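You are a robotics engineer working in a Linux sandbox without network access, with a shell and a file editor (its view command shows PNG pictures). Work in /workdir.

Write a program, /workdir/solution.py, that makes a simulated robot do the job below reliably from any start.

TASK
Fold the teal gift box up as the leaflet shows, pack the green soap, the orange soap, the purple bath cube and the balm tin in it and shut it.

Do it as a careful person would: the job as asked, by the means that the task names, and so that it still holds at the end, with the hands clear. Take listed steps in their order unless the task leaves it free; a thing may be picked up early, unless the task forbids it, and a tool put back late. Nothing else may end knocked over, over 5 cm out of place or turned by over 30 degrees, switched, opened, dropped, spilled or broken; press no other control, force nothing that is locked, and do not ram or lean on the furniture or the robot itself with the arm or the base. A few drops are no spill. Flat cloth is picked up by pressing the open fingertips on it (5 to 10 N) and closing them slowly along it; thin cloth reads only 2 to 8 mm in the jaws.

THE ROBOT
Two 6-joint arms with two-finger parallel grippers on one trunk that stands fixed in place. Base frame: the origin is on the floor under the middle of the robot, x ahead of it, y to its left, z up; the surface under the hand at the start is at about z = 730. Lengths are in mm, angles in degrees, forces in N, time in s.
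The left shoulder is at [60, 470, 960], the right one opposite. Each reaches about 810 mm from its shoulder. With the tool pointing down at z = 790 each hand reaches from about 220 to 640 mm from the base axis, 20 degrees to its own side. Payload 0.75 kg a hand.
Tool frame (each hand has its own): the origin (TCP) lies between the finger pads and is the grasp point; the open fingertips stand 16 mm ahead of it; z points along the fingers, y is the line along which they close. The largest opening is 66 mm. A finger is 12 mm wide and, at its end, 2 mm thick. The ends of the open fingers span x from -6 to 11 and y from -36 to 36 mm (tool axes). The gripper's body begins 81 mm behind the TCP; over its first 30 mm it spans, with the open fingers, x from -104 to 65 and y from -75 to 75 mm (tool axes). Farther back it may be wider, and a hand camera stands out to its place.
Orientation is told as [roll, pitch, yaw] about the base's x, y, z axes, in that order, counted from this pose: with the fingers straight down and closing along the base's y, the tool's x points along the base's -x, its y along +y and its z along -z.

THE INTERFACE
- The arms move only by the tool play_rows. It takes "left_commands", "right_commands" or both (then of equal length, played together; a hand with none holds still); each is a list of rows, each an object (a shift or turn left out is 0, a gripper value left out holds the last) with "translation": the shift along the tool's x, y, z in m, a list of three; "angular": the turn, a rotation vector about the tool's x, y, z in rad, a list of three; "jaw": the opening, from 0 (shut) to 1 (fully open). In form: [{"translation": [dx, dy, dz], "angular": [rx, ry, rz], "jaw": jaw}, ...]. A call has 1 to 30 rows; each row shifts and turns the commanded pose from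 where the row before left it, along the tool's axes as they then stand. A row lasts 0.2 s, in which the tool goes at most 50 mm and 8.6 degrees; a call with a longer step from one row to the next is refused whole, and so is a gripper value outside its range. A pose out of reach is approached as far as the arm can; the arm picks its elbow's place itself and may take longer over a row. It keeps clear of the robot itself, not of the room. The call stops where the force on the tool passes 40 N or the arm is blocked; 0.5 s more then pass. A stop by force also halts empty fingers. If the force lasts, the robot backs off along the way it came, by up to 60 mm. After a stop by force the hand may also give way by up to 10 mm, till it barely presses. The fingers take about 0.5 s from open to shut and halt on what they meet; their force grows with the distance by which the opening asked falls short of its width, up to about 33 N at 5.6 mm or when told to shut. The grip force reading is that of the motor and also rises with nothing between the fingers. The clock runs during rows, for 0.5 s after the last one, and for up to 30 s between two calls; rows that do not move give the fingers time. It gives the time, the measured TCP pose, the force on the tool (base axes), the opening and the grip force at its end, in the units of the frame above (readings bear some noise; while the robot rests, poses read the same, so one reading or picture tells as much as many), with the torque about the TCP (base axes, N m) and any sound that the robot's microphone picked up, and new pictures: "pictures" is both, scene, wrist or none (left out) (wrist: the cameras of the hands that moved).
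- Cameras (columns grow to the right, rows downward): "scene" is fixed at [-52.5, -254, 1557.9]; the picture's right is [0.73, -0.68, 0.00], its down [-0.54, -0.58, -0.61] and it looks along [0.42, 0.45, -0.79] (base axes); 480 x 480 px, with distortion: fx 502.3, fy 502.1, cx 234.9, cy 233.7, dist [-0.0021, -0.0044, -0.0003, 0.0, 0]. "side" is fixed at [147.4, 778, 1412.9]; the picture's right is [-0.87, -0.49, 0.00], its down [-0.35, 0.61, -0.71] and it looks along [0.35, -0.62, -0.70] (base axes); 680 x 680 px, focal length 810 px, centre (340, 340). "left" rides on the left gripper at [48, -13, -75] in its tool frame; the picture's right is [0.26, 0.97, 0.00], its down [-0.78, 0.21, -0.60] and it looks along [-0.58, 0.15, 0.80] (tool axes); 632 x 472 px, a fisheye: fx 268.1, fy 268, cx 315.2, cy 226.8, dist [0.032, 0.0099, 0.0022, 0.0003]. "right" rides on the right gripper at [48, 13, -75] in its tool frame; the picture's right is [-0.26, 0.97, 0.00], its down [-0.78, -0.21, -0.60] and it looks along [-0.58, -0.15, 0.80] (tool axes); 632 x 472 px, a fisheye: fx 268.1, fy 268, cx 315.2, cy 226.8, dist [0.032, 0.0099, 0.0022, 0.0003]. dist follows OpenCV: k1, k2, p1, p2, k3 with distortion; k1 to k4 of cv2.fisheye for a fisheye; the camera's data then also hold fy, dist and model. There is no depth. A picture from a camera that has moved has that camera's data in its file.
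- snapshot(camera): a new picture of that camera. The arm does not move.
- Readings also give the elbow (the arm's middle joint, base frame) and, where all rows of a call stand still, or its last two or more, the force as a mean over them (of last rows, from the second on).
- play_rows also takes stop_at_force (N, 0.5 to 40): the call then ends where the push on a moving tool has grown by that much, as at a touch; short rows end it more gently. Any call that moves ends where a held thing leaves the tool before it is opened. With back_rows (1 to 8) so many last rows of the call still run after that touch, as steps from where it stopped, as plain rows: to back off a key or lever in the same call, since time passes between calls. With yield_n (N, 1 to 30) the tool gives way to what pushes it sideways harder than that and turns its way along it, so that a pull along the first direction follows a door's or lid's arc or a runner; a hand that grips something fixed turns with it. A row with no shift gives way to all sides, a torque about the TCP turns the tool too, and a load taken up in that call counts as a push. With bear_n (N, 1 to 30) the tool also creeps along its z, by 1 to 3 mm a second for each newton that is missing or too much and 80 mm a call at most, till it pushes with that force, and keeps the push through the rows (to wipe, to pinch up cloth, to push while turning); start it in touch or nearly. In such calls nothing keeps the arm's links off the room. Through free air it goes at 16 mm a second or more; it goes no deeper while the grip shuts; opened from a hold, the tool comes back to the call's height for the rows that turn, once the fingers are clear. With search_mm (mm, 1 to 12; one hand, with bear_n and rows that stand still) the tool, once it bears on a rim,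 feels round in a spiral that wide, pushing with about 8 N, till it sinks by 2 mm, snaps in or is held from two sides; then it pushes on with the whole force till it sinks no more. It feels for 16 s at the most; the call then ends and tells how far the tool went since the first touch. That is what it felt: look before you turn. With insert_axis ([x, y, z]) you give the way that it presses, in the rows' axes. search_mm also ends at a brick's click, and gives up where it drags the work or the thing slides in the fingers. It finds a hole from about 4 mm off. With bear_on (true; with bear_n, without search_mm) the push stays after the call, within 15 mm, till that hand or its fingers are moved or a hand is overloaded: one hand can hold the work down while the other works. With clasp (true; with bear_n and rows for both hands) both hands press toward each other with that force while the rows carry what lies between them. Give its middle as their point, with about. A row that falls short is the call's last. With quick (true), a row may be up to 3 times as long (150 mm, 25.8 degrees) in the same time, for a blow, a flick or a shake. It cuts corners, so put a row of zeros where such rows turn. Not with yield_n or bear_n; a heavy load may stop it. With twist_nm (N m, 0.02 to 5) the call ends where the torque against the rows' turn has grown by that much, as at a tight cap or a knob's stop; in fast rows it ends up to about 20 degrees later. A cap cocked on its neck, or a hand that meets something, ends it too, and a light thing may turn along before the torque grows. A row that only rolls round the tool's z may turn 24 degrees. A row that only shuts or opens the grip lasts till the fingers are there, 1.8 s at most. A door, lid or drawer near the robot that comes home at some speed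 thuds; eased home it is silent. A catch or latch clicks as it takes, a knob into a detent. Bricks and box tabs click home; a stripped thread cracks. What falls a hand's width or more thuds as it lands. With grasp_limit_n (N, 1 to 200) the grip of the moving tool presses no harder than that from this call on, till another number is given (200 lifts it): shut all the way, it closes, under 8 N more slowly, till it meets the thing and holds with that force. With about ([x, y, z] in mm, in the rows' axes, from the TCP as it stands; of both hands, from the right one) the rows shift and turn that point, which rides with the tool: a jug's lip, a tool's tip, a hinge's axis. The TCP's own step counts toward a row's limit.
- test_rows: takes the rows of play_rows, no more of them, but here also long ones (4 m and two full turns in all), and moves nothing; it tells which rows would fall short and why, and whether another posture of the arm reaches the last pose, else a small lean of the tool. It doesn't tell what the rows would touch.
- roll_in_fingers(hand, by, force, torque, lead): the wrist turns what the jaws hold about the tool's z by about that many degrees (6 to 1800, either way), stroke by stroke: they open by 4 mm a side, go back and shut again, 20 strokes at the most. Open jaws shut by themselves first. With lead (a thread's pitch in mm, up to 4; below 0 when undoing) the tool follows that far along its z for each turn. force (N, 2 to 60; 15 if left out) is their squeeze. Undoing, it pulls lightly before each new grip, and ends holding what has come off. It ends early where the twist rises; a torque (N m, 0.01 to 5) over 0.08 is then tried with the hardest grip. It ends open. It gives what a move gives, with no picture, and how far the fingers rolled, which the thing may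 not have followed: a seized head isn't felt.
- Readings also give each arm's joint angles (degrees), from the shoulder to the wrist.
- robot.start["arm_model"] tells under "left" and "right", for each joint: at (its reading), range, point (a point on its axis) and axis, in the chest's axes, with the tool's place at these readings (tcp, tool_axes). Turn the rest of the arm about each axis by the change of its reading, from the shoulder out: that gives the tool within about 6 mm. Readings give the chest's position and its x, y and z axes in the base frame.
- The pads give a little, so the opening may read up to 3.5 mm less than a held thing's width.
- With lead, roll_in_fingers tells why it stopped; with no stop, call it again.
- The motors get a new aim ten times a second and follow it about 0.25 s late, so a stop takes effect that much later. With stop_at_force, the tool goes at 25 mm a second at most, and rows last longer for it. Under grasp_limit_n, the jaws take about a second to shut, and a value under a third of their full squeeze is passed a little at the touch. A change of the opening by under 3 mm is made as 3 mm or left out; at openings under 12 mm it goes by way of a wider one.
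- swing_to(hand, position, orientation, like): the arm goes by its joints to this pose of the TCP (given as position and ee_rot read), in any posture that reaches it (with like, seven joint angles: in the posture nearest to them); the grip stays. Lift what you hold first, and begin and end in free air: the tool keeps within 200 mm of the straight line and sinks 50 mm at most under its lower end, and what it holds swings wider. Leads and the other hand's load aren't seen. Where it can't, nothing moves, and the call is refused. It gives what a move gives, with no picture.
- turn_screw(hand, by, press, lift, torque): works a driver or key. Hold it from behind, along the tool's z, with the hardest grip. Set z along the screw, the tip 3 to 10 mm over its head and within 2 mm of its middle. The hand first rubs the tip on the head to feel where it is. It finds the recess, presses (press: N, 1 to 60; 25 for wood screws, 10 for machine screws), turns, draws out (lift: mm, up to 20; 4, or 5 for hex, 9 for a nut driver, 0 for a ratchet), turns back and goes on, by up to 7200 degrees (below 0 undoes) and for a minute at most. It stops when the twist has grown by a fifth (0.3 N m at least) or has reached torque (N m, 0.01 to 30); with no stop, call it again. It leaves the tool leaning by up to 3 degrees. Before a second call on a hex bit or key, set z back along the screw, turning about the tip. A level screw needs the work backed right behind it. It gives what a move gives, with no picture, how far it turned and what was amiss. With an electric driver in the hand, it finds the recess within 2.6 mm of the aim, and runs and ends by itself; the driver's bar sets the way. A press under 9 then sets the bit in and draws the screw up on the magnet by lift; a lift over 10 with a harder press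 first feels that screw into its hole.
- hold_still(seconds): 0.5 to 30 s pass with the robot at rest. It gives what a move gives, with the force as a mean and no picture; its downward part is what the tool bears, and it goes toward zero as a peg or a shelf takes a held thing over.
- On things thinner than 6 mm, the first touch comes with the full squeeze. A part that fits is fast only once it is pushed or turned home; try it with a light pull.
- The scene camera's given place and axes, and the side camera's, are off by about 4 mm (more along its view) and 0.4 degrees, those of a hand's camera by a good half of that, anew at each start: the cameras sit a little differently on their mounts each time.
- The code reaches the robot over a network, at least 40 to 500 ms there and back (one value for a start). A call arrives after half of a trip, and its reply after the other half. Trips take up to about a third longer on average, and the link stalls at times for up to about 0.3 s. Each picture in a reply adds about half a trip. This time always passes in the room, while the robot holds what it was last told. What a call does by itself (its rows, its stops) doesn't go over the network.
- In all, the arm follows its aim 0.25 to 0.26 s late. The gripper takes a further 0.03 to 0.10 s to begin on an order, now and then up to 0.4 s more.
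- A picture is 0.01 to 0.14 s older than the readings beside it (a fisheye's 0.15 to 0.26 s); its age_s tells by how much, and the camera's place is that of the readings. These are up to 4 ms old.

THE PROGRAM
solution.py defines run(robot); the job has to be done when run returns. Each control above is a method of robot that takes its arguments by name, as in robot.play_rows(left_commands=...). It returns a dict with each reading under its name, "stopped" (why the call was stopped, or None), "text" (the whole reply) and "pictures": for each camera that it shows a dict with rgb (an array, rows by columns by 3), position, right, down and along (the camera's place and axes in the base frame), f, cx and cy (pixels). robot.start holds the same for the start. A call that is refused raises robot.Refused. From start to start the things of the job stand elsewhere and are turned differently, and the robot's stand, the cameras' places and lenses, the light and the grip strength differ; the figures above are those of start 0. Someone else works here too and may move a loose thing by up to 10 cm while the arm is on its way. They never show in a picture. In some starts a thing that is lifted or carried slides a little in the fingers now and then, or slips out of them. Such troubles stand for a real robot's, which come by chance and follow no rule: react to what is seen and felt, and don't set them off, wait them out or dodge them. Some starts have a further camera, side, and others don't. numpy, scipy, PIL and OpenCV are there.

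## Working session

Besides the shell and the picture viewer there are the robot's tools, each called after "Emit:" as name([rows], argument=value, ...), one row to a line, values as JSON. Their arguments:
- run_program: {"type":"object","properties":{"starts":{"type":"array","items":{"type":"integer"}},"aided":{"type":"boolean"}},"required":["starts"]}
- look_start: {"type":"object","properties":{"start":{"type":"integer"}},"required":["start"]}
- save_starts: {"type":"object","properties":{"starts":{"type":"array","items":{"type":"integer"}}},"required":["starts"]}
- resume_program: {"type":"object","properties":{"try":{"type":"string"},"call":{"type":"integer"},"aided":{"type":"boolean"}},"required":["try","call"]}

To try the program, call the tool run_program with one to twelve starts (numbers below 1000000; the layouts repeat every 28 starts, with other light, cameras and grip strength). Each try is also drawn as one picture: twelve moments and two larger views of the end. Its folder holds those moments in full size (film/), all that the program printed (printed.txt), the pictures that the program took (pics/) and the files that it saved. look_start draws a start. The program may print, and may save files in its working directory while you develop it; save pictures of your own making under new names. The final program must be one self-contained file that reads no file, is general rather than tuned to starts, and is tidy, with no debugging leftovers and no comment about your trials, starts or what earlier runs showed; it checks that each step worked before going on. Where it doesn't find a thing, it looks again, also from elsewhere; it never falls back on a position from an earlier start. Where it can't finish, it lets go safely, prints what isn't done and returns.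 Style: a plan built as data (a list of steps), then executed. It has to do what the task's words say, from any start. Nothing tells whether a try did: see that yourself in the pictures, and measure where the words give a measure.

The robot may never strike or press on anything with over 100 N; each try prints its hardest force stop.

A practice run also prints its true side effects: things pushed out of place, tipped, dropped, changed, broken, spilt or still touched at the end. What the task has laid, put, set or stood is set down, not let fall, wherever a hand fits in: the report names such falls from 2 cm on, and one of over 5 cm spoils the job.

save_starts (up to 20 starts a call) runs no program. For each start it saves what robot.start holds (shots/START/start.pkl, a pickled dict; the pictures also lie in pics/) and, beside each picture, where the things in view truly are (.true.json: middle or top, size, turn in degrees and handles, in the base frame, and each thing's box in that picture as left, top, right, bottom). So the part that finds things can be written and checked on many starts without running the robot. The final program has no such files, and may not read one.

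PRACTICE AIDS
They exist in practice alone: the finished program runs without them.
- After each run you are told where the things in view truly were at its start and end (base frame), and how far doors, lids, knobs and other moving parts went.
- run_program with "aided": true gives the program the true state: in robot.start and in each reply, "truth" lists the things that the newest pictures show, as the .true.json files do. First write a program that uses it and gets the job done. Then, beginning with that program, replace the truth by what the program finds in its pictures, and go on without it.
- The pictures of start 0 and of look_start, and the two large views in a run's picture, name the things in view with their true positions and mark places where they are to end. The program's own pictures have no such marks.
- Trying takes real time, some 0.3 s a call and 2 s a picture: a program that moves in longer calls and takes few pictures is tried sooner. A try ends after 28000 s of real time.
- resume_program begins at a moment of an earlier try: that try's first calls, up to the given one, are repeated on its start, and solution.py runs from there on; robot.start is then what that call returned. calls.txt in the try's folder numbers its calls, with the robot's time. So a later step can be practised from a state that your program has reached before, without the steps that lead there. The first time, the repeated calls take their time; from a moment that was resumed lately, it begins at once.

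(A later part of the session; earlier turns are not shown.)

```bash
cd /workdir; python3 dev/tr.py 053_9 672 734 | cut -c1-190; echo; python3 dev/tr.py 053_11 695 711 | cut -c1-190; cat src/b_blank.py | head -75
```

```text
672 L shut_lid>tuck_flap:1695 5 [66 -17 122][-44 0 1] e[3 2 -1] F[-1 1 -6] w58.2
673 L shut_lid>tuck_flap:1697 16 [63 -15 100][5 0 0] e[0 1 -1] F[-7 8 1] w35.3
674 L shut_lid>tuck_flap:1699 9 [67 -27 76][28 0 0] e[4 2 7] F[-7 12 8] w34.7
675 R shut_lid>tuck_flap>withdraw 7 [-72 -90 116][-44 -12 172] e[1 0 -3] F[0 4 -6] w0.0
676 L shut_lid>tuck_flap:1702 10 [64 -35 85][-21 0 0] e[1 0 -1] F[9 -8 -4] w47.8
677 R tuck_flap>park>tr 30 [-39 -471 200][0 0 -1] e[2 -1 1] F[8 6 -1] w66.0
678 R tuck_flap>park>tr 1 [-39 -471 200][0 0 -1] e[2 -1 1] F[7 5 -2] w66.0
679 L shut_lid>tuck_flap:1704 8 [61 -36 52][-4 1 0] e[-2 4 -5] F[-9 8 1] w47.8
680 L shut_lid>withdraw 9 [64 -41 214][-4 0 0] e[1 -1 -1] F[0 0 -6] w47.8
682 L shut_lid>hover>tr 5 [50 -51 213][0 0 -1] e[2 0 -1] F[-9 10 -4] w65.8
684 L shut_lid>inspect>tr 16 [81 68 223][0 0 89] e[0 0 1] F[11 -7 3] w65.8
685 look l shut_lid>inspect 0.13 LOST bw=52/46~10 lid=48/30~10 flap=42/14~12 @341 181 1 moved[0. 0. 0.] err[15.4 77.2 72.2]
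686 L shut_lid>inspect>tr 30 [-1 51 254][0 0 -91] e[0 -1 2] F[10 -7 3] w65.8
687 look l shut_lid>inspect 0.08 LOST bw=52/46~13 lid=48/30~13 flap=42/14~14 @341 181 1 moved[0. 0. 0.] err[15.4 77.2 72.2]
688 L shut_lid>inspect>tr 7 [77 53 255][0 0 -91] e[-2 1 -4] F[-11 6 -6] w65.8
689 look l shut_lid>inspect 0.54 LOST bw=52/46~15 lid=48/30~15 flap=42/14~16 @341 181 1 moved[0. 0. 0.] err[15.4 77.2 72.2]
690 L shut_lid>inspect>tr 9 [-80 -29 259][0 0 -91] e[1 -1 0] F[5 -8 2] w65.8
691 look l shut_lid>inspect 0.66 bw=73 lid=72/30~6 flap=36/14~5 rlw=87~30 @354 129 20 moved[12.5 -52. 18.6] err[27.9 25.3 90.8] MISS
692 L shut_lid>inspect>tr 28 [98 -14 248][0 0 70] e[2 1 -1] F[-2 4 0] w65.8
693 look l shut_lid>inspect 0.59 LOST bw=73/46 lid=72/30~6 flap=36/14~5 rlw=87~30 @354 129 20 moved[0. 0. 0.] err[27.9 25.3 90.8]
694 L shut_lid>inspect>tr 16 [126 5 250][0 0 -20] e[1 1 0] F[-10 14 -6] w65.8
695 look l shut_lid>inspect 0.11 LOST bw=73/46 lid=72/30~6 flap=36/14~5 rlw=87~30 @354 129 20 moved[0. 0. 0.] err[27.9 25.3 90.8]
696 L shut_lid>inspect>tr 9 [125 164 251][0 0 -20] e[0 0 2] F[9 -8 3] w65.8
697 look l shut_lid>inspect 0.17 LOST bw=73/46 lid=72/30~6 flap=36/14~5 rlw=87~30 @354 129 20 moved[0. 0. 0.] err[27.9 25.3 90.8]
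697 ## shut the lid | bw=73/46 lid=72/30~6 flap=36/14~5 rlw=87~30 @354 129 20
698 L pinch>app 15 [89 -2 80][0 0 -91] e[-1 -2 1] F[2 -4 5] w24.2
699 look l carry>pinch>approach 0.00 LOST bw=73/17 lid=72/86~6 flap=36/8~5 rlw=87~30 @354 129 20 moved[0. 0. 0.] err[27.9 25.3 90.8]
700 L approach>inspect>tr 27 [97 -14 157][0 0 71] e[1 1 -2] F[1 -1 2] w65.9
701 look l pinch>approach>inspect 0.30 LOST bw=73/45 lid=72/50~6 flap=36/14~5 rlw=87~30 @354 129 20 moved[0. 0. 0.] err[27.9 25.3 90.8]
702 L approach>inspect>tr 8 [97 64 188][0 0 70] e[0 -1 -1] F[8 -11 0] w66.0
703 look l pinch>approach>inspect 0.66 bw=74/39 lid=74/45~10 flap=36/14~9 rlw=82/87 @334 124 19 moved[-19.5 -5.1 -0.8] err[8.4 20.2 90. ] MISS
704 L approach>inspect>tr 16 [-37 6 191][0 0 -18] e[-3 1 2] F[3 -11 0] w66.0
705 look l pinch>approach>inspect 0.20 LOST lid=74/44~10 flap=36/15~9 rlw=82/87 @334 124 19 moved[0. 0. 0.] err[8.4 20.2 90. ]
706 L approach>inspect>tr 7 [-32 84 189][0 0 -19] e[3 -1 0] F[4 -9 1] w66.0
707 look l pinch>approach>inspect 0.26 LOST bw=74/38 lid=74/44~10 flap=36/15~9 rlw=82/87 @334 124 19 moved[0. 0. 0.] err[8.4 20.2 90. ]
708 L approach>inspect>tr 16 [-15 56 189][0 1 -109] e[0 1 0] F[-4 8 -2] w66.0
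709 look l pinch>approach>inspect 0.36 LOST bw=74/38 lid=74/44~10 flap=36/15~9 rlw=82/87 @334 124 19 moved[0. 0. 0.] err[8.4 20.2 90. ]
710 L pinch>app 10 [91 -3 82][0 0 -90] e[0 -3 3] F[2 -3 4] w24.0
711 look l carry>pinch>approach 0.00 LOST bw=74/21 lid=74/49~10 flap=36/27~9 rlw=82/87 @334 124 19 moved[0. 0. 0.] err[8.4 20.2 90. ]
712 L make_room>carry>pinch:1112 1 [90 -2 79][0 0 -90] e[-1 -2 0] F[2 -4 4] w24.0
713 L carry>pinch>settle 7 [91 0 33][0 0 -90] e[0 0 0] F[2 -3 5] w24.0
714 L make_room>carry>pinch:1122 2 [90 1 32][0 0 -90] e[-1 1 -1] F[3 -4 4] w0.0
715 L carry>pinch>grip_card 1 [90 1 31][0 0 -90] e[-1 1 -2] F[2 -3 4] w0.0
716 L tuck_flap>make_room>carry:1200 8 [111 24 33][0 0 -109] e[-1 0 -2] F[7 -12 -5] w0.0
717 L make_room>carry>release 2 [91 0 34][0 0 -90] e[-1 0 -1] F[7 -5 -4] w26.0
718 L make_room>carry>withdraw 7 [91 1 138][0 0 -90] e[-1 1 -2] F[-2 2 -6] w26.0
719 L make_room>inspect>tr 6 [81 52 158][0 0 -90] e[1 0 -1] F[8 -5 -1] w66.0
720 look l tuck_flap>make_room>inspect 0.08 LOST bw=74/5 lid=74/40~10 flap=36/38~9 rlw=82/87 @340 183 0 moved[0. 0. 0.] err[14.2 78.7 71.1]
721 L make_room>inspect>tr 10 [-78 -32 188][0 0 -90] e[2 -4 -2] F[7 -9 1] w66.0
722 look l tuck_flap>make_room>inspect 0.13 LOST bw=74/5 lid=74~13 flap=36~12 @340 183 0 moved[0. 0. 0.] err[14.2 78.7 71.1]
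723 L make_room>inspect>tr 8 [-2 53 220][0 0 -90] e[-2 1 0] F[8 -8 1] w66.0
724 look l tuck_flap>make_room>inspect 0.26 LOST bw=74/5 lid=74/40~15 flap=36/38~15 @340 183 0 moved[0. 0. 0.] err[14.2 78.7 71.1]
725 L make_room>inspect>tr 8 [79 53 248][0 0 -90] e[-1 1 -1] F[-11 5 -4] w66.0
726 look l tuck_flap>make_room>inspect 0.36 LOST bw=74/5 lid=74/40~17 flap=36/38~17 rlw=82/87 @340 183 0 moved[0. 0. 0.] err[14.2 78.7 71.1]
726 FAILED Failed("the box isn't found") ['shut_lid:1720', 'tuck_flap:1684', 'make_room:1214', 'inspect']
727 L inspect>tr 7 [80 54 159][0 0 -90] e[0 2 0] F[2 -1 4] w66.0
728 look l inspect 0.34 LOST bw=74/5 lid=74/40~19 flap=36/38~19 rlw=82/87 @340 183 0 moved[0. 0. 0.] err[14.2 78.7 71.1]
729 L inspect>tr 10 [-80 -28 189][0 0 -90] e[0 0 0] F[6 -9 0] w66.0
730 look l inspect 0.38 LOST bw=74/5 lid=74~20 flap=36~20 @340 183 0 moved[0. 0. 0.] err[14.2 78.7 71.1]
731 L inspect>tr 8 [2 49 222][0 0 -90] e[2 -3 3] F[8 -8 0] w66.0
732 look l inspect 0.42 LOST bw=74/5 lid=74/40~22 flap=36/38~22 @340 183 0 moved[0. 0. 0.] err[14.2 78.7 71.1]
733 L inspect>tr 8 [80 52 250][0 0 -90] e[0 0 1] F[-10 6 -4] w66.0
734 look l inspect 0.40 LOST bw=74/5 lid=74/40~23 flap=36/38~23 rlw=82/87 @340 183 0 moved[0. 0. 0.] err[14.2 78.7 71.1]
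734 ## end bw=74/5 lid=74/40~25 flap=36/38~24 rlw=82/87 @340 183 0

695 L shut_lid>tuck_flap>tr 16 [63 236 76][-50 0 0] e[0 0 -1] F[2 0 3] w0.0
696 L shut_lid>tuck_flap:1689 5 [64 193 87][-50 0 0] e[1 0 0] F[8 2 -6] w0.0
697 L shut_lid>tuck_flap:1693 22 [64 2 105][-44 0 0] e[1 0 1] F[-6 4 4] w0.0
698 L shut_lid>tuck_flap:1695 5 [63 -18 124][-44 0 0] e[0 1 0] F[0 2 -6] w58.1
699 L shut_lid>tuck_flap:1697 16 [64 -18 104][5 0 0] e[1 -2 3] F[-7 6 2] w36.2
700 L shut_lid>tuck_flap:1699 9 [63 -30 70][28 0 0] e[0 -2 2] F[-7 8 2] w36.2
701 R shut_lid>tuck_flap>withdraw 7 [-71 -87 120][-45 -12 172] e[1 3 0] F[2 5 -5] w0.0
702 L shut_lid>tuck_flap:1702 10 [63 -34 85][-21 0 0] e[0 1 0] F[10 -8 -3] w48.0
703 R tuck_flap>park>tr 30 [-30 -473 200][0 0 -1] e[1 1 1] F[9 6 -2] w65.9
704 R tuck_flap>park>tr 1 [-30 -474 200][0 0 -1] e[1 1 1] F[7 7 -1] w65.9
705 L shut_lid>tuck_flap:1704 8 [63 -38 55][-4 0 0] e[0 2 -2] F[-8 7 2] w48.0
706 L shut_lid>withdraw 9 [62 -39 215][-4 0 0] e[-1 1 0] F[1 -1 -6] w48.0
708 L shut_lid>hover>tr 5 [48 -51 215][0 0 0] e[0 -1 1] F[-6 8 -2] w66.0
710 L shut_lid>inspect>tr 7 [-31 -58 162][0 0 0] e[1 2 2] F[8 -9 0] w66.0
711 look l shut_lid>inspect 0.83 bw=88 lid=91/94 flap=88/86~3 @339 186 2 moved[2.1 1.6 1.4] err[-0.3 -1.8 -0.1]
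711 ## end @339 186 2
CARD = 1.5


def mirrored(outline):
    return [(-x, y) for x, y in outline][::-1]


def symmetric(outline):
    return outline + mirrored(outline)


SIDE = [(91, -57.2), (145, -57.2), (145, 57.2), (91, 57.2)]
BACK_EAR = [(93.7, 57.2), (143.5, 57.2), (143.5, 96), (133.5, 116.3), (93.7, 116.3)]
FRONT_EAR = [(x, -y) for x, y in BACK_EAR][::-1]
WING = [(87.3, 119), (96, 120.5), (105, 126.3), (115, 137), (125, 152.3), (134.5, 170.5), (134.5, 202.5), (87.3, 220.5)]

# The blank laid flat, seen from its inside: x along the base, y toward the lid.
# Each panel has its parent, a point on its crease, the crease's axis and its outline.
PANELS = {
    "base": (None, (0, 0), (1, 0), symmetric([(91, -59.6), (91, 59.6)])),
    "right side": ("base", (91, 0), (0, -1), SIDE),
    "left side": ("base", (-91, 0), (0, 1), mirrored(SIDE)),
    "right front ear": ("right side", (118, -57.2), (-1, 0), FRONT_EAR),
    "left front ear": ("left side", (-118, -57.2), (-1, 0), mirrored(FRONT_EAR)),
    "right back ear": ("right side", (118, 57.2), (1, 0), BACK_EAR),
    "left back ear": ("left side", (-118, 57.2), (1, 0), mirrored(BACK_EAR)),
    "front wall": ("base", (0, -59.6), (-1, 0), symmetric([(91.5, -113.5), (91.5, -59.6)])),
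    "wall top": ("front wall", (0, -113.5), (-1, 0), symmetric([(89, -118.4), (89, -113.5)])),
    "inner wall": ("wall top", (0, -118.4), (-1, 0), symmetric([(86, -171.5), (88.7, -118.4)])),
    "back wall": ("base", (0, 59.6), (1, 0), symmetric([(91, 59.6), (91, 113.5)])),
    "lid": ("back wall", (0, 113.5), (1, 0), symmetric([(87.3, 113.5), (87.3, 225.2)])),
    "lid flap": ("lid", (0, 225.2), (1, 0), symmetric([(83, 225.2), (72, 272)])),
    "right lid wing": ("lid", (87.3, 186.5), (0, -1), WING),
    "left lid wing": ("lid", (-87.3, 186.5), (0, 1), mirrored(WING)),
}
NAMES = list(PANELS)
INDEX = {name: i for i, name in enumerate(NAMES)}
PARENT = [INDEX.get(PANELS[name][0]) for name in NAMES]
# A crease's frame has x along the crease, y toward the panel and z out of the parent's inside face.
CREASE = [frame([(*axis, 0), (-axis[1], axis[0], 0), Z], (*point, 0)) for _, point, axis, _ in PANELS.values()]

LENGTH = {name: apply(inverse(CREASE[INDEX[name]]), [(x, y, 0) for x, y in PANELS[name][3]])[:, 1].max() for name in NAMES}


def carried_by():
    """For each panel, which creases move it."""
    table = np.eye(len(NAMES), dtype=bool)
    for i in range(1, len(NAMES)):
        table[i] |= table[PARENT[i]]
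    return table[:, 1:]


def borders():
    """Per panel its bounding lines; and points along all outlines, with their outward normals and panels."""
    lines = np.zeros((len(NAMES), 8, 3))
    lines[:, :, 2] = -1e3
    points, normals, owners = [], [], []
    for i, name in enumerate(NAMES):
        outline = np.array(PANELS[name][3], float)
        for j, (a, b) in enumerate(zip(outline, np.roll(outline, -1, 0))):
            normal = vec(b[1] - a[1], a[0] - b[0]) / norm(b - a)
            lines[i, j] = *normal, -normal @ a
            count = max(1, int(norm(b - a) / 5))
            for k in range(count):
                x, y = a + (b - a) * (k + 0.5) / count
                if y < -171 and 30 < abs(x) < 71:
                    if not 37 < abs(x) < 64:
                        continue
                    y -= 2.3
                points.append((x, y, 0))
                normals.append((*normal, 0))
                owners.append(i)
    return lines, np.array(points), np.array(normals), np.array(owners)
```

```bash
cd /workdir; python3 dev/tr.py 053_9 655 671 | cut -c1-190;  python3 dev/tr.py 053_9 | cut -c1-190 | head -48; ls runs/053_start9/film; ls runs/053_start9/pics | tail -50 | tr '\n' ' '
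```

```text
655 L make_room>carry>pinch:1122 2 [92 1 34][0 0 -90] e[1 1 1] F[10 -10 5] w1.0
656 L carry>pinch>grip_card 1 [92 1 34][0 0 -90] e[1 1 1] F[9 -8 3] w1.0
657 L tuck_flap>make_room>carry:1200 7 [86 62 34][0 0 -90] e[-1 0 0] F[10 -9 -3] w1.0
658 L make_room>carry>release 2 [91 0 34][0 0 -90] e[-1 0 0] F[10 -8 -4] w26.0
659 L make_room>carry>withdraw 8 [93 1 176][0 0 -90] e[1 1 -1] F[-1 0 -6] w26.0
660 L make_room>inspect>tr 8 [78 133 189][0 0 -90] e[-1 1 1] F[10 -5 1] w66.0
661 look l tuck_flap>make_room>inspect 0.89 @343 183 1 moved[2. 1.4 0.5] err[4.7 3.4 0. ]
662 L tuck_flap>park>tr 16 [-7 244 200][0 0 -1] e[1 -3 1] F[9 -1 1] w66.0
663 R hold>app 30 [-72 -55 97][-45 -12 172] e[3 0 -2] F[-5 -11 3] w66.0
664 R hold>app 1 [-72 -55 97][-45 -12 172] e[3 0 -2] F[-4 -9 4] w66.0
665 look r hold_front>hold>approach 0.88 @341 181 1 moved[-1.2 -2.2 0.2] err[3.4 1.2 0.2]
666 R tuck_flap>hold_front>hold:1080 1 [-72 -51 97][-45 -12 172] e[1 1 -2] F[-1 -4 2] w0.0
667 R hold_front>hold>settle 6 [-76 -55 64][-45 -12 172] e[-1 -1 -1] F[1 1 4] w0.0
668 R tuck_flap>hold_front>hold:1082 5 [-78 -63 38][-43 -12 172] e[-3 -9 -19] F[-1 -3 5] w0.0
669 L shut_lid>tuck_flap>tr 16 [63 237 74][-50 0 0] e[0 0 -1] F[2 1 3] w0.0
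670 L shut_lid>tuck_flap:1689 5 [63 193 85][-50 0 0] e[0 -1 0] F[9 4 -6] w0.0
671 L shut_lid>tuck_flap:1693 22 [62 2 102][-44 0 0] e[-1 0 -2] F[-8 4 3] w0.0
0 ## find the blank | @0 0 0
10 ## lift a side | @344 119 -108
25 ## lift a side | rs=8 @348 122 -108
41 ## right side | rs=20 @349 128 -109
69 ## left side | rs=86 @404 239 -2
84 ## left side | ls=22 @402 236 -2
99 ## three ears | ls=86 @402 237 -2
134 look l turn_ear>approach 0.78 rs=79/83 rbe=89/87 @342 212 -1 err[-5.5 -0.4 0.2] MISS
156 ## the last ear | rs=85 rfe=86~5 lbe=86/88 @343 214 0
174 ## front | lfe=87 @342 213 1
190 ## front | iw=5 @340 223 1
204 ## front | iw=17 @340 234 0
219 ## front | iw=23 @338 246 -1
251 ## front | fw=25 @339 200 -1
265 ## front | fw=17 iw=79/80 @337 200 -1
281 FAILED Failed('the right hand is held off its place') ['fold_front:1616', 'roll_over:1543', 'check_place:826']
294 ## front | fw=40 wt=-32/-16~10 iw=95/80~9 @337 200 -1
327 look l press_tabs>approach 0.81 rs=89 fw=88/90 wt=56/54 iw=125 @336 153 0 err[2.5 -0.3 0. ] TILT3
341 ## right lid wing | ls=90 wt=90/88 iw=90 @334 150 -1
343 look l carry>pinch>approach 0.54 LOST @334 150 -1 err[1.4 -1.5 -0.5]
371 ## right lid wing | rbe=85 rlw=17 @428 174 2
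387 ## right lid wing | rlw=26 @419 166 5
402 ## left lid wing | rlw=87 @423 174 4
418 ## left lid wing | llw=13 @422 174 4
433 ## left lid wing | llw=24 @426 172 3
438 look l bend>pinch>settle 0.50 LOST llw=24/18 @425 170 3 err[1.3 1.1 -0.1]
448 ## left lid wing | llw=86 @429 174 3
464 ## lid flap | @442 172 2
479 ## lid flap | flap=21 @441 170 1
495 ## raise the back wall | flap=56 @446 166 1
525 ## balm tin | bw=39 @342 120 1
545 ## balm tin | @343 118 1
560 ## purple bath cube | @346 120 1
580 ## orange soap | fw=90~30 @344 120 1
601 ## orange soap | @343 120 1
604 FAILED Failed("the orange soap isn't where it was") ['pack:1919', 'take:1867']
608 ## orange soap | @348 123 1
628 ## green soap | @347 121 0
649 ## shut the lid | @343 120 0
685 look l shut_lid>inspect 0.13 LOST bw=52/46~10 lid=48/30~10 flap=42/14~12 @341 181 1 err[15.4 77.2 72.2]
687 look l shut_lid>inspect 0.08 LOST bw=52/46~13 lid=48/30~13 flap=42/14~14 @341 181 1 err[15.4 77.2 72.2]
689 look l shut_lid>inspect 0.54 LOST bw=52/46~15 lid=48/30~15 flap=42/14~16 @341 181 1 err[15.4 77.2 72.2]
691 look l shut_lid>inspect 0.66 bw=73 lid=72/30~6 flap=36/14~5 rlw=87~30 @354 129 20 err[27.9 25.3 90.8] MISS
693 look l shut_lid>inspect 0.59 LOST bw=73/46 lid=72/30~6 flap=36/14~5 rlw=87~30 @354 129 20 err[27.9 25.3 90.8]
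695 look l shut_lid>inspect 0.11 LOST bw=73/46 lid=72/30~6 flap=36/14~5 rlw=87~30 @354 129 20 err[27.9 25.3 90.8]
697 look l shut_lid>inspect 0.17 LOST bw=73/46 lid=72/30~6 flap=36/14~5 rlw=87~30 @354 129 20 err[27.9 25.3 90.8]
697 ## shut the lid | bw=73/46 lid=72/30~6 flap=36/14~5 rlw=87~30 @354 129 20
699 look l carry>pinch>approach 0.00 LOST bw=73/17 lid=72/86~6 flap=36/8~5 rlw=87~30 @354 129 20 err[27.9 25.3 90.8]
00_0s.png
01_46s.png
02_99s.png
03_164s.png
04_270s.png
05_418s.png
06_586s.png
07_767s.png
08_945s.png
09_1080s.png
10_1212s.png
11_1447s.png
718_left.json 718_left.png 723_right.json 723_right.png 741_left.json 741_left.png 743_left.json 743_left.png 745_left.json 745_left.png 747_left.json 747_left.png 750_left.json 750_left.png 752_left.json 752_left.png 754_left.json 754_left.png 756_left.json 756_left.png 758_left.json 758_left.png 760_left.json 760_left.png 762_left.json 762_left.png 764_left.json 764_left.png 766_left.json 766_left.png 768_left.json 768_left.png 770_left.json 770_left.png 779_left.json 779_left.png 781_left.json 781_left.png 784_left.json 784_left.png 786_left.json 786_left.png 788_left.json 788_left.png 790_left.json 790_left.png 792_left.json 792_left.png 794_left.json 794_left.png 
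```

```bash
cd /workdir; python3 dev/tr.py 053_12 148 171 | cut -c1-230; echo; python3 dev/tr.py 053_8 505 584 | cut -c1-200 | grep -v "carry"
```

```text
149 L turn_ear:1410 8 [-61 58 35][0 -6 2] e[1 -1 0] F[5 -7 -7] w0.9
150 L turn_ear>release 2 [-62 59 35][0 -6 2] e[0 1 -1] F[5 -7 -6] w21.8
151 L turn_ear:1412 2 [-67 59 83][0 -6 2] e[0 1 -2] F[0 1 -8] w21.8
152 L inspect>tr 17 [1 -11 159][0 0 88] e[0 1 -1] F[-7 6 0] w66.0
153 look l inspect 0.95 lbe=87/89 @333 219 3 moved[-1.2 2.7 1.2] err[5.4 -0.1 -0. ]
154 R withdraw 6 [-57 -165 66][26 -9 -6] e[-2 1 -3] F[1 0 -7] w0.0
154 ## turn in the last ear | @333 219 3
155 L pinch>app 28 [96 1 79][0 0 -90] e[1 0 0] F[2 -2 5] w24.5
156 look l carry>pinch>approach 0.89 @334 218 3 moved[0.9 -1.2 -0.1] err[6.3 -1.4 -0.2]
157 L make_room>carry>pinch:1112 1 [96 2 77][0 0 -90] e[0 2 -1] F[-9 7 1] w24.5
158 L carry>pinch>settle 7 [96 0 32][0 0 -90] e[0 0 -1] F[1 -1 3] w24.5
159 L make_room>carry>pinch:1122 2 [91 -1 31][0 0 -90] e[0 -1 -2] F[10 -7 0] w0.9
160 L carry>pinch>grip_card 1 [91 -1 32][0 0 -90] e[0 -1 -1] F[9 -7 0] w0.9
161 L make_room>carry:1200 3 [102 -12 33][0 0 -93] e[-1 1 -1] F[-9 8 2] w0.9
162 L make_room>carry>release 2 [91 -1 33][0 0 -90] e[-1 0 -1] F[-9 7 3] w25.8
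163 L make_room>carry>withdraw 6 [93 -2 118][0 0 -90] e[1 -1 -2] F[-1 0 -7] w25.8
164 L make_room>inspect>tr 10 [-80 -109 158][0 0 -90] e[0 -1 -2] F[7 -11 0] w65.8
165 look l make_room>inspect 0.96 rs=87 @345 210 0 moved[-1.2 -1.3 0. ] err[5.7 -2.5 0.1]
166 R hold>app 8 [-12 -131 64][28 -10 7] e[-86 30 21] F[8 12 -4] w66.0 !! r6 force on the tool passed its limit at 40
166 FAILED Failed('the right arm was stopped on its way') ['turn_ears:1424', 'hold:1079', 'approach', 'travel:860']
167 R let_go:1963 3 [-12 -132 63][28 -10 7] e[0 0 -1] F[7 12 -3] w66.0 !! None {'right hand out of reach, approached as far as the arm can': 'row 1 (row 1: the arm would meet the other arm; short by 14.0 mm and 1.0 degrees)'}
168 R let_go>withdraw 7 [-12 -132 63][28 -10 7] e[2 12 -96] F[8 10 -3] w66.0 !! None {'right hand out of reach, approached as far as the arm can': 'row 1 (row 1: the arm would meet the other arm; short by 27.0 mm and 2.0 degrees)'
169 R park>tr 16 [-12 -132 63][28 -10 7] e[23 368 -136] F[7 10 -2] w66.0 !! None {'right hand out of reach, approached as far as the arm can': 'row 1 (row 1: the arm would meet the other arm; short by 50.0 mm and 3.0 degrees)'}
170 R let_go:1963 3 [-12 -132 63][28 -10 7] e[0 0 0] F[6 9 -3] w66.0 !! None {'right hand out of reach, approached as far as the arm can': 'row 1 (row 1: the arm would meet the other arm; short by 12.0 mm and 1.0 degrees)'}
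171 R let_go>withdraw 7 [-12 -132 63][28 -10 7] e[2 12 -96] F[6 9 -3] w66.0 !! None {'right hand out of reach, approached as far as the arm can': 'row 1 (row 1: the arm would meet the other arm; short by 27.0 mm and 2.0 degrees)'}
171 ## end @345 210 0

505 R raise_back>hold_front>hold:1080 1 [-75 -53 101][3 -46 89] e[1 2 2] F[-1 -5 5] w0.0
506 R hold_front>hold>settle 6 [-76 -53 66][4 -46 89] e[-1 0 1] F[-6 -9 5] w0.0
507 R raise_back>hold_front>hold:1082 5 [-75 -53 58][3 -46 89] e[0 0 1] F[-2 -1 13] w0.0
508 L raise_back>app 19 [87 217 66][0 42 90] e[-1 1 -1] F[3 0 4] w39.7
509 look l raise_back>approach 0.91 rfe=84/90 wt=90/96 iw=-1/84 @342 110 1 moved[-0.5 -5.3 1.3] err[1.5 1.3 -0.8] MISS
510 L raise_back>settle 6 [87 198 46][0 42 90] e[0 0 -1] F[3 1 3] w39.7
511 L raise_back:1647 4 [86 183 29][0 42 90] e[-1 0 -1] F[-6 1 6] w39.7
512 L raise_back>grip_card 4 [87 182 29][0 42 90] e[0 -1 -2] F[-2 0 3] w0.9
513 L raise_back:1652 19 [87 32 124][0 -37 90] e[0 1 0] F[-14 18 0] w0.9
515 L raise_back:1654 7 [87 119 113][0 -1 90] e[0 0 1] F[9 -6 -3] w0.9
516 L raise_back>release 2 [87 119 113][0 -1 90] e[-1 0 1] F[9 -6 -2] w26.0
517 L raise_back:1656 2 [86 119 167][0 0 90] e[-1 0 1] F[0 2 -6] w26.0
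518 R raise_back>withdraw 5 [-75 -48 116][4 -46 87] e[1 0 -4] F[0 0 -6] w0.0
519 L raise_back>inspect>tr 6 [81 69 185][0 0 89] e[0 1 0] F[-8 8 -3] w66.0
520 look l raise_back>inspect 0.57 LOST rfe=84/90 wt=90/95 iw=-1/84 bw=36/-1~14 @342 110 1 moved[0. 0. 0.] err[2.5 25.3 -0.8]
521 L raise_back>inspect>tr 29 [79 132 216][0 0 -91] e[0 0 2] F[7 -5 -1] w66.0
522 look l raise_back>inspect 0.85 rfe=84/90 wt=90/95 iw=-1/84 bw=2/-1 lid=16 @341 86 1 moved[-1.9 -24.2 -0.2] err[0.5 1.1 -1. ] MISS
522 ## raise the back wall | rfe=84/90 wt=90/95 iw=-1/84 @341 86 1
523 L pinch>app 30 [91 0 79][0 0 90] e[0 0 0] F[1 -1 3] w23.9
532 L make_room>inspect>tr 6 [80 -10 159][0 0 90] e[0 2 0] F[5 -3 -3] w65.7
533 look l raise_back>make_room>inspect 0.78 rs=91 rfe=84/90 wt=90/95 iw=-1/84 @342 116 -1 moved[0.6 -0. -0.3] err[1.4 -2.7 -0.6] MISS
534 L raise_back>park>tr 20 [-15 313 201][0 -1 1] e[0 -1 2] F[9 -3 2] w65.7
535 R hold>app 5 [-74 -53 101][3 -46 89] e[1 1 1] F[2 0 4] w66.0
536 look r hold_front>hold>approach 0.87 rfe=84/90 wt=90/95 iw=-1/84 @343 116 -0 moved[0.8 -0.1 0.4] err[2.2 -2.8 -0.2] MISS
537 R raise_back>hold_front>hold:1080 1 [-75 -53 99][4 -46 88] e[1 0 0] F[0 -1 2] w0.0
538 R hold_front>hold>settle 6 [-75 -54 65][4 -46 88] e[0 -1 -1] F[-3 -5 5] w0.0
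539 R raise_back>hold_front>hold:1082 5 [-73 -54 58][3 -46 89] e[2 0 1] F[-1 0 13] w0.0
540 L raise_back>app 19 [89 214 71][0 40 90] e[1 0 -2] F[2 0 4] w39.7
541 look l raise_back>approach 0.87 rfe=84/90 wt=90/95 iw=-1/84 @344 118 -0 moved[0.8 1.6 0.1] err[3. -0.2 -0. ] MISS
542 L raise_back>settle 5 [88 196 51][0 40 90] e[0 0 -1] F[-8 1 4] w39.7
543 L raise_back:1647 4 [86 183 34][0 40 90] e[-1 1 0] F[-7 1 5] w39.7
544 L raise_back>grip_card 4 [87 182 34][0 40 90] e[0 0 -1] F[-7 0 3] w0.9
545 L raise_back:1652 19 [87 32 125][0 -37 90] e[0 0 1] F[-13 17 -1] w0.9
547 L raise_back:1654 7 [87 118 113][0 -1 90] e[0 -2 1] F[10 -8 -2] w0.9
548 L raise_back>release 2 [87 120 113][0 -1 90] e[0 0 1] F[7 -6 -2] w26.0
549 L raise_back:1656 2 [85 121 168][0 -1 90] e[-2 1 1] F[-1 2 -6] w26.0
550 R raise_back>withdraw 5 [-76 -57 115][4 -46 88] e[0 -2 -5] F[-1 -1 -6] w0.0
551 L raise_back>inspect>tr 7 [80 67 206][0 0 90] e[0 -1 1] F[-10 7 -3] w66.0
552 look l raise_back>inspect 0.56 LOST rfe=84/90 wt=90/95 iw=-1/84 bw=36/-1~14 @344 118 -0 moved[0. 0. 0.] err[2. 27.8 -1. ]
553 L raise_back>inspect>tr 9 [-1 147 236][0 0 90] e[-1 -1 1] F[7 -6 1] w66.0
554 look l raise_back>inspect 0.98 rfe=84/90 wt=90/95 iw=-1/84 bw=4/-1 flap=54/49 @344 89 1 moved[0.1 -28.7 0.9] err[2.1 -0.9 -0.1] MISS
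554 ## raise the back wall | rfe=84/90 wt=90/95 iw=-1/84 bw=4/-1 flap=54/49 @344 89 1
555 L pinch>app 11 [89 0 78][0 0 90] e[-2 0 -1] F[3 -3 4] w23.6
564 L make_room>inspect>tr 6 [81 -11 158][0 0 90] e[1 1 -2] F[-7 8 -1] w65.7
565 look l raise_back>make_room>inspect 0.71 rfe=84/90 wt=90/95 iw=-1/84 bw=5/-1 @343 115 -0 moved[0.2 0.9 -0.3] err[1.3 -2.6 -1.3] MISS
566 L raise_back>park>tr 20 [-15 316 200][0 -1 0] e[0 2 1] F[9 -1 1] w65.7
567 R hold>app 5 [-74 -54 99][4 -46 88] e[1 0 0] F[0 0 4] w65.7
568 look r hold_front>hold>approach 0.85 rfe=84/90 wt=90/95 iw=-1/84 bw=4/-1 flap=54/49 @344 116 0 moved[0.7 0.2 0.4] err[2. -2.5 -0.9] MISS
569 R raise_back>hold_front>hold:1080 1 [-75 -55 98][4 -46 88] e[1 -1 -2] F[-1 -1 2] w0.0
570 R hold_front>hold>settle 6 [-75 -54 66][4 -46 88] e[0 -1 0] F[-4 -7 5] w0.0
571 R raise_back>hold_front>hold:1082 5 [-76 -55 58][3 -46 89] e[-1 -1 0] F[-4 -8 16] w0.0
572 L raise_back>app 19 [89 211 79][0 38 90] e[2 0 0] F[3 0 4] w39.7
573 look l raise_back>approach 0.77 rfe=84/90 wt=90/95 iw=-1/84 flap=54/49~30 @345 117 0 moved[0.6 1.6 -0.1] err[2.6 -0.9 -1. ] MISS
574 L raise_back>settle 5 [89 194 56][0 38 90] e[1 0 -1] F[-4 2 4] w39.7
575 L raise_back:1647 4 [86 180 39][0 38 90] e[-1 0 0] F[-6 2 4] w39.7
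576 L raise_back>grip_card 4 [86 179 38][0 38 90] e[-1 -1 -2] F[-8 0 4] w0.9
577 L raise_back:1652 18 [91 36 128][-1 -37 90] e[3 4 4] F[-10 19 2] w0.9
579 L raise_back:1654 7 [87 121 113][0 -1 90] e[0 1 1] F[11 -7 -2] w0.9
580 L raise_back>release 2 [87 121 113][0 0 90] e[0 1 2] F[9 -6 -3] w26.0
581 L raise_back:1656 2 [87 120 166][0 0 90] e[0 1 -1] F[-1 2 -6] w26.0
582 R raise_back>withdraw 5 [-75 -55 116][4 -46 88] e[0 0 -3] F[-1 0 -6] w0.0
583 L raise_back>inspect>tr 28 [80 131 210][0 0 -90] e[0 -1 2] F[11 -7 1] w66.0
584 look l raise_back>inspect 0.81 rfe=84/90 wt=90/95 iw=-1/84 bw=38 lid=15/10 flap=44 @345 120 -0 moved[-0. 3.2 -0.1] err[1.6 0.4 -0.1] MISS
584 ## pack the balm tin | rfe=84/90 wt=90/95 iw=-1/84 lid=15/10 @345 120 -0
```

```bash
cd /workdir; python3 dev/tr.py 053_14 | tail -32 | cut -c1-200; echo; python3 dev/tr.py 053_14 570 600 | cut -c1-230
```

```text
171 ## the last ear | rfe=86~3 rbe=86/88 lbe=85/88 @340 216 2
189 ## front | lfe=87 @341 218 2
205 ## front | iw=9 @339 224 1
219 ## front | iw=19 @339 231 0
252 ## front | fw=24 @344 195 -1
264 ## front | iw=75/79 @340 196 -1
293 look l press_tabs>approach 0.76 ls=89 fw=88/90 wt=55/52 iw=125 @345 155 -1 err[8.2 -1.8 0.5] TILT3
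308 ## right lid wing | wt=90 iw=90/88 @339 157 -1
335 ## right lid wing | rlw=17 @423 175 2
351 ## right lid wing | rlw=31 @416 167 4
353 look l bend>pinch>approach 0.59 LOST @416 167 4 err[5.3 -1.7 -0.7]
370 ## left lid wing | rfe=85/90 rlw=87 @414 172 4
386 ## left lid wing | llw=12 @415 169 4
402 ## left lid wing | llw=30 @424 167 2
416 ## left lid wing | llw=86 @422 165 2
433 ## left lid wing | @443 165 1
450 ## left lid wing | @464 164 -0
466 ## lid flap | @477 160 -1
492 ## lid flap | rs=90 flap=20 @427 174 -0
499 FAILED Failed("the jaws didn't shut on the card") ['stand_up:1383', 'bend:1348', 'pinch:1123', 'grip_card']
503 look l inspect 0.95 flap=20/30 @426 145 -1 err[5.4 -0.3 -0.2] MISS
503 ## lid flap | flap=20/30 @426 145 -1
523 FAILED Failed("the jaws didn't shut on the card") ['stand_up:1383', 'bend:1348', 'pinch:1123', 'grip_card']
527 ## lid flap | ls=93/89 flap=29/34 @428 153 -1
552 ## raise the back wall | flap=50 @427 165 -0
584 look l raise_back>inspect 0.33 LOST bw=36/-0~14 @341 110 1 err[4.9 23.7 -1.5]
588 look l raise_back>inspect 0.92 iw=114/87 @340 88 1 err[3.5 2. -0.7] MISS
588 ## raise the back wall | iw=114/87 @340 88 1
590 look l carry>pinch>approach 0.54 LOST iw=114/87 @340 88 1 err[3.5 2. -0.7]
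595 FAILED Failed('the left arm was stopped on its way') ['raise_back:1641', 'make_room:1213', 'carry:1198', 'pinch:1111', 'approach', 'inspect', 'travel:860']
598 R park>tr 21 [-122 -35 145][8 -45 88] e[-83 341 -55] F[-2 -4 0] w66.0 !! r3 force on the tool passed its limit at 40
600 ## end iw=101/87~30 @342 87 1

570 L raise_back>app 19 [87 215 68][0 42 90] e[0 -1 1] F[1 0 3] w40.0
571 look l raise_back>approach 0.90 @341 110 1 moved[0.5 -5.2 1.2] err[5.9 2.7 -1.5]
572 L raise_back>settle 6 [87 198 47][0 42 90] e[0 1 1] F[3 1 4] w40.0
573 L raise_back:1647 4 [87 183 30][0 42 90] e[0 0 0] F[-6 2 5] w40.0
574 L raise_back>grip_card 4 [87 182 29][0 42 90] e[0 -1 -1] F[-8 -1 3] w1.3
575 L raise_back:1652 19 [87 133 102][0 7 90] e[-1 102 -22] F[4 -3 1] w0.0 !! r9 held thing left
576 R raise_back>recover:771 3 [-78 -53 44][4 -45 87] e[-1 -5 -14] F[3 3 -3] w0.0
577 L raise_back:1652 12 [90 31 129][-1 -37 91] e[2 0 5] F[-13 17 0] w0.0
579 L raise_back:1654 7 [89 119 118][-1 -1 90] e[2 -1 6] F[10 -6 -2] w0.0
580 L raise_back>release 2 [89 120 118][-1 0 90] e[1 0 6] F[7 -5 -4] w26.0
581 L raise_back:1656 2 [88 120 173][-1 0 90] e[0 1 6] F[1 0 -6] w26.0
582 R raise_back>withdraw 5 [-77 -46 126][3 -47 87] e[0 2 7] F[0 0 -6] w0.0
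583 L raise_back>inspect>tr 16 [-31 97 188][0 -1 0] e[1 -3 4] F[8 -7 0] w66.0
584 look l raise_back>inspect 0.33 LOST bw=36/-0~14 @341 110 1 moved[0. 0. 0.] err[4.9 23.7 -1.5]
585 L raise_back>inspect>tr 18 [0 133 216][0 0 -90] e[1 1 1] F[-2 1 -1] w66.0
586 look l raise_back>inspect 0.83 iw=90/87~30 @340 90 1 moved[-1. -20. 0.8] err[3.9 3.8 -0.7]
587 L raise_back>inspect>tr 18 [-21 34 192][1 0 -1] e[11 15 3] F[-6 32 3] w66.0
588 look l raise_back>inspect 0.92 iw=114/87 @340 88 1 moved[-0.3 -1.8 -0. ] err[3.5 2. -0.7] MISS
588 ## raise the back wall | iw=114/87 @340 88 1
589 L pinch>app 17 [89 -1 78][0 0 90] e[-2 -1 -2] F[-1 2 3] w23.8
590 look l carry>pinch>approach 0.54 LOST iw=114/87 @340 88 1 moved[0. 0. 0.] err[3.5 2. -0.7]
591 L approach>inspect>tr 7 [79 -11 155][0 0 89] e[-2 1 -4] F[-7 8 -1] w65.4
592 look l pinch>approach>inspect 0.76 fw=89~30 iw=114/87~30 @342 87 1 moved[2.3 -1.2 -0.3] err[5.8 0.8 -1. ]
593 L approach>inspect>tr 7 [1 -13 159][0 0 89] e[0 -1 0] F[9 -12 -1] w65.4
594 look l pinch>approach>inspect 0.75 iw=101/87~30 @342 87 1 moved[0.3 -0. 0.1] err[6.1 0.8 -0.9]
595 L approach>inspect>tr 17 [7 -33 159][1 -2 11] e[38 28 -1] F[10 25 0] w63.1 !! None {'left hand out of reach, approached as far as the arm can': 'row 14 (row 14: the arm would meet the other arm; short by 3.0 mm and 6.0 degrees
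595 FAILED Failed('the left arm was stopped on its way') ['raise_back:1641', 'make_room:1213', 'carry:1198', 'pinch:1111', 'approach', 'inspect', 'travel:860']
596 R let_go:1963 3 [-104 -13 133][6 -47 87] e[-14 4 -1] F[-6 2 -4] w18.0
597 R let_go>withdraw 5 [-118 -30 142][7 -46 88] e[-28 5 -17] F[-6 22 -19] w18.0
598 R park>tr 21 [-122 -35 145][8 -45 88] e[-83 341 -55] F[-2 -4 0] w66.0 !! r3 force on the tool passed its limit at 40
599 R let_go:1963 3 [-121 -33 145][8 -45 88] e[1 1 1] F[-1 -3 -3] w66.0
600 R let_go>withdraw 5 [-124 -48 167][7 -45 89] e[-4 4 2] F[3 11 -6] w66.0
600 ## end iw=101/87~30 @342 87 1
```

```bash
cd /workdir; python3 dev/tr.py 053_8 500 507 | cut -c1-200; python3 dev/tr.py 053_14 563 569 | cut -c1-200; for s in 6 7 9 10 11; do echo == $s; grep -E "raise_back" runs/053_start$s/trace.txt | grep -E "hold:1082|look . raise_back>approach|1652|look . raise_back>inspect" | sed -E 's/rs=.*(bw=|@)/\1/' | cut -c1-150; done
```

```text
500 L make_room>inspect>tr 6 [78 -12 157][0 0 90] e[-2 0 -3] F[-5 6 -1] w65.7
501 look l raise_back>make_room>inspect 0.85 rfe=84/90 wt=90/95 iw=-1/84 @342 114 -0 moved[0.3 0.1 -0.5] err[2.1 -1.9 -0.2] MISS
502 L raise_back>park>tr 20 [-12 314 200][0 -1 0] e[1 -2 1] F[10 -3 2] w65.7
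503 R hold>app 22 [-74 -53 103][3 -46 89] e[1 1 4] F[-5 -10 4] w66.0
504 look r hold_front>hold>approach 0.88 rfe=84/90 wt=90/95 iw=-1/84 @343 116 -0 moved[0.8 1.4 0.1] err[3. -0.5 -0.1] MISS
505 R raise_back>hold_front>hold:1080 1 [-75 -53 101][3 -46 89] e[1 2 2] F[-1 -5 5] w0.0
506 R hold_front>hold>settle 6 [-76 -53 66][4 -46 89] e[-1 0 1] F[-6 -9 5] w0.0
507 R raise_back>hold_front>hold:1082 5 [-75 -53 58][3 -46 89] e[0 0 1] F[-2 -1 13] w0.0
563 look l raise_back>make_room>inspect 0.83 @341 114 -0 moved[0.7 -1.2 -0.5] err[6.4 0.2 -0.4]
564 L raise_back>park>tr 20 [-13 313 201][0 0 1] e[1 -2 1] F[9 -1 0] w66.0
565 R hold>app 22 [-74 -54 100][4 -46 88] e[1 0 1] F[-4 -8 5] w65.8
566 look r hold_front>hold>approach 0.89 @340 115 -1 moved[-1. 0.7 -0.2] err[5.4 0.9 -0.7]
567 R raise_back>hold_front>hold:1080 1 [-74 -54 100][4 -46 89] e[0 1 1] F[-4 -9 3] w0.0
568 R hold_front>hold>settle 6 [-75 -54 66][4 -46 89] e[0 0 1] F[-4 -7 4] w0.0
569 R raise_back>hold_front>hold:1082 5 [-75 -55 53][3 -45 89] e[0 -2 -5] F[0 2 10] w0.0
== 6
537 t1202 R raise_back>hold_front>hold:1082 4 [-74 -53  59][  3 -46  89] e[1 1 1] F[-2 -6 15] w0.0
539 t1207    look l raise_back>approach:1069 0.96  @343 117 0 moved[0.7 1.3 0. ] err[2.8 3.9 0. ] MISS
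543 t1219 L raise_back:1652 19 [ 92  38 126][  0 -38  91] e[4 6 2] F[-11  19   2] w1.0
550 t1238    look l raise_back>inspect:1052 0.80  @345 119 -0 moved[ 2.2  1.7 -0.2] err[5.  4.6 0.8] MISS
== 7
590 t1107 R raise_back>hold_front>hold:1082 4 [-75 -55  57][  3 -46  89] e[ 0 -1 -1] F[-5 -8 16] w0.0
592 t1111    look l raise_back>approach:1069 0.90  @340 115 0 moved[0.6 1.8 0.1] err[-1.2  1.6  0.1] MISS
596 t1123 L raise_back:1652 19 [ 93  40 125][ -1 -38  91] e[6 8 1] F[-10  20   0] w0.9
603 t1137    look l raise_back>inspect:1052 0.92  @341 120 -1 moved[ 0.8  5.2 -0.6] err[-1.4  2.9  0.5] MISS
== 9
512 t972 R raise_back>hold_front>hold:1082 5 [-76 -56  56][  4 -45  89] e[-1 -2 -2] F[ -5 -11  17] w0.0
514 t976    look l raise_back>approach:1069 0.80  @343 120 0 moved[0.8 3.2 0.4] err[1.7 1.7 0.4]
518 t987 L raise_back:1652 19 [ 91  37 124][  0 -37  91] e[4 5 0] F[-12  19  -1] w1.3
525 t1000    look l raise_back>inspect:1052 0.94  @342 120 1 moved[-0.4  0.7  0.6] err[ 1.3 -1.7  0. ]
== 10
576 t1139 R raise_back>hold_front>hold:1082 4 [-73 -54  58][  3 -46  89] e[ 2 -1  0] F[-4 -7 17] w0.0
578 t1144    look l raise_back>approach:1069 0.74  @342 114 0 moved[0.1 0.8 0.2] err[-1.6 -2.5  0.5]
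582 t1155 L raise_back:1652 19 [ 91  34 124][  0 -37  90] e[4 2 0] F[-9 19  0] w1.5
589 t1167    look l raise_back>inspect:1052 0.93  @341 115 0 moved[-1.4  0.5 -0.4] err[-1. -5.  0.]
== 11
551 t1134 R raise_back>hold_front>hold:1082 5 [-76 -55  58][  4 -46  89] e[-1 -1  1] F[-3 -3 14] w0.0
553 t1139    look l raise_back>approach:1069 0.87  @339 116 -0 moved[2.1 1.3 0. ] err[-2.4  1.5 -0.1]
557 t1151 L raise_back:1652 19 [ 91  36 128][ -1 -37  91] e[3 4 4] F[-11  16   4] w1.0
564 t1164    look l raise_back>inspect:1052 0.88  @339 117 1 moved[0.  1.1 1.3] err[-1.4  0.7 -0.9]
```

```bash
cd /workdir; grep -l "raise_back" runs/*/trace.txt | head -30; grep -h "film.*raise_back" runs/*/trace.txt | head; grep -h "film.*shut_lid" runs/*/trace.txt | cut -c1-220 | head -30; ls runs | tail -60 | tr '\n' ' '
```

```text
runs/042_start19/trace.txt
runs/043_start13/trace.txt
runs/043_start25/trace.txt
runs/043_start3/trace.txt
runs/043_start4/trace.txt
runs/043_start5/trace.txt
runs/053_start10/trace.txt
runs/053_start11/trace.txt
runs/053_start14/trace.txt
runs/053_start6/trace.txt
runs/053_start7/trace.txt
runs/053_start8/trace.txt
runs/053_start9/trace.txt
560 t1038    film raise_back>wait:793 rs=91 ls=90 rfe=88 lfe=89 rbe=87/89 lbe=87 fw=89 wt=90/92 iw=90/88 bw=36~14 flap=48 rlw=93/88 llw=90 @346 132 0
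715 t1370    film shut_lid>wait:793 rs=91 ls=90 rfe=87 lfe=88 rbe=87/88 lbe=87 fw=89 wt=90 iw=90/88 bw=89/49~3 lid=85/48~15 flap=85/42~10 rlw=90 llw=90 @345 133 1
709 t1482    film shut_lid:1617 wt=92 bw=37 flap=54 ([338.0, 116.0, 731.0], 0.0, 0)
711 t1488    film shut_lid:1621 wt=92 lid=49 flap=54 llw=5 ([338.0, 116.0, 731.0], 0.0, 0)
713 t1490    film shut_lid:1623 wt=92 lid=47 flap=54 llw=5 ([340.0, 114.0, 731.0], -2.0, 0)
715 t1494    film shut_lid:1625 wt=92 lid=58 flap=100 llw=5 ([340.0, 114.0, 731.0], -2.0, 0)
717 t1496    film shut_lid:1627 wt=92 lid=58 flap=94 llw=5 ([340.0, 118.0, 731.0], -1.0, 0)
719 t1499    film shut_lid:1629 wt=92 lid=68 llw=5 ([340.0, 122.0, 731.0], 0.0, 0)
721 t1502    film shut_lid:1630 wt=92 lid=76 flap=69 llw=5 ([339.0, 123.0, 731.0], 0.0, 0)
723 t1503    film shut_lid:1631 wt=92 lid=73 flap=57 llw=5 ([339.0, 123.0, 731.0], 0.0, 0)
726 t1511    film shut_lid:1633 wt=92 flap=35 ([339.0, 123.0, 731.0], 0.0, 0)
729 t1518    film shut_lid>wait:793 wt=92 bw=49 lid=48 flap=48 ([339.0, 123.0, 731.0], 0.0, 0)
745 t1550    film shut_lid:1617 wt=92 bw=59 lid=53 flap=48 ([340.0, 124.0, 731.0], 0.0, 0)
747 t1553    film shut_lid:1621 rbe=96 wt=92 bw=62 lid=56 flap=48 ([353.0, 97.0, 731.0], -21.0, 0)
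749 t1555    film shut_lid:1623 rbe=100 wt=92 bw=66 lid=53 flap=48 ([360.0, 78.0, 734.0], -36.0, 3)
751 t1559    film shut_lid:1625 wt=92 bw=67 lid=52 flap=48 ([349.0, 56.0, 731.0], -55.0, 0)
753 t1561    film shut_lid:1627 wt=92 bw=67 lid=52 flap=48 ([348.0, 56.0, 731.0], -55.0, 0)
755 t1564    film shut_lid:1629 rbe=104 wt=92 bw=74 lid=51 flap=41 ([347.0, 53.0, 731.0], -57.0, 0)
757 t1566    film shut_lid:1630 wt=92 bw=71 lid=51 flap=45 ([345.0, 49.0, 731.0], -62.0, 0)
759 t1568    film shut_lid:1631 wt=92 bw=71 lid=51 flap=45 ([345.0, 49.0, 731.0], -62.0, 0)
762 t1576    film shut_lid:1633 wt=92 bw=69 lid=51 flap=45 ([318.0, 44.0, 731.0], -69.0, 0)
765 t1583    film shut_lid>wait:793 wt=92 bw=50 lid=48 flap=45 ([318.0, 44.0, 731.0], -70.0, 0)
787 t1633    film shut_lid:1617 wt=92 bw=47 lid=46 flap=45 ([322.0, 42.0, 731.0], -72.0, 0)
789 t1635    film shut_lid:1621 wt=92 bw=47 lid=46 flap=47 ([322.0, 41.0, 731.0], -73.0, 0)
791 t1637    film shut_lid:1623 wt=92 bw=45 lid=41 flap=47 ([329.0, 37.0, 731.0], -78.0, 0)
793 t1641    film shut_lid:1625 wt=92 bw=42 lid=41 flap=47 ([329.0, 37.0, 731.0], -78.0, 0)
795 t1643    film shut_lid:1627 wt=92 bw=42 lid=41 flap=47 ([329.0, 37.0, 731.0], -78.0, 0)
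797 t1646    film shut_lid:1629 wt=92 bw=34 lid=43 flap=56 ([329.0, 37.0, 731.0], -78.0, 0)
799 t1649    film shut_lid:1630 wt=92 bw=36 lid=43 flap=56 ([329.0, 37.0, 731.0], -78.0, 0)
801 t1650    film shut_lid:1631 wt=92 bw=36 lid=43 flap=56 ([329.0, 37.0, 731.0], -78.0, 0)
804 t1659    film shut_lid:1633 wt=92 bw=36 lid=42 flap=56 ([329.0, 37.0, 731.0], -78.0, 0)
043_start4 043_start5 043_start6 043_start7 043_start8 044_start13 044_start2 044_start3 044_start5 045_start2 045_start5 046_start103 046_start15 046_start19 046_start21 046_start43 046_start47 046_start49 046_start71 046_start75 046_start99 047_start15 047_start17 047_start19 047_start2 047_start21 047_start24 047_start25 047_start7 048_start15 048_start19 048_start2 048_start21 049_start15 049_start19 049_start21 049_start43 050_start15 050_start43 050_start47 050_start49 051_start10 051_start11 051_start12 051_start14 051_start16 051_start25 051_start6 051_start7 051_start8 051_start9 052_start6 053_start10 053_start11 053_start12 053_start14 053_start6 053_start7 053_start8 053_start9 
```

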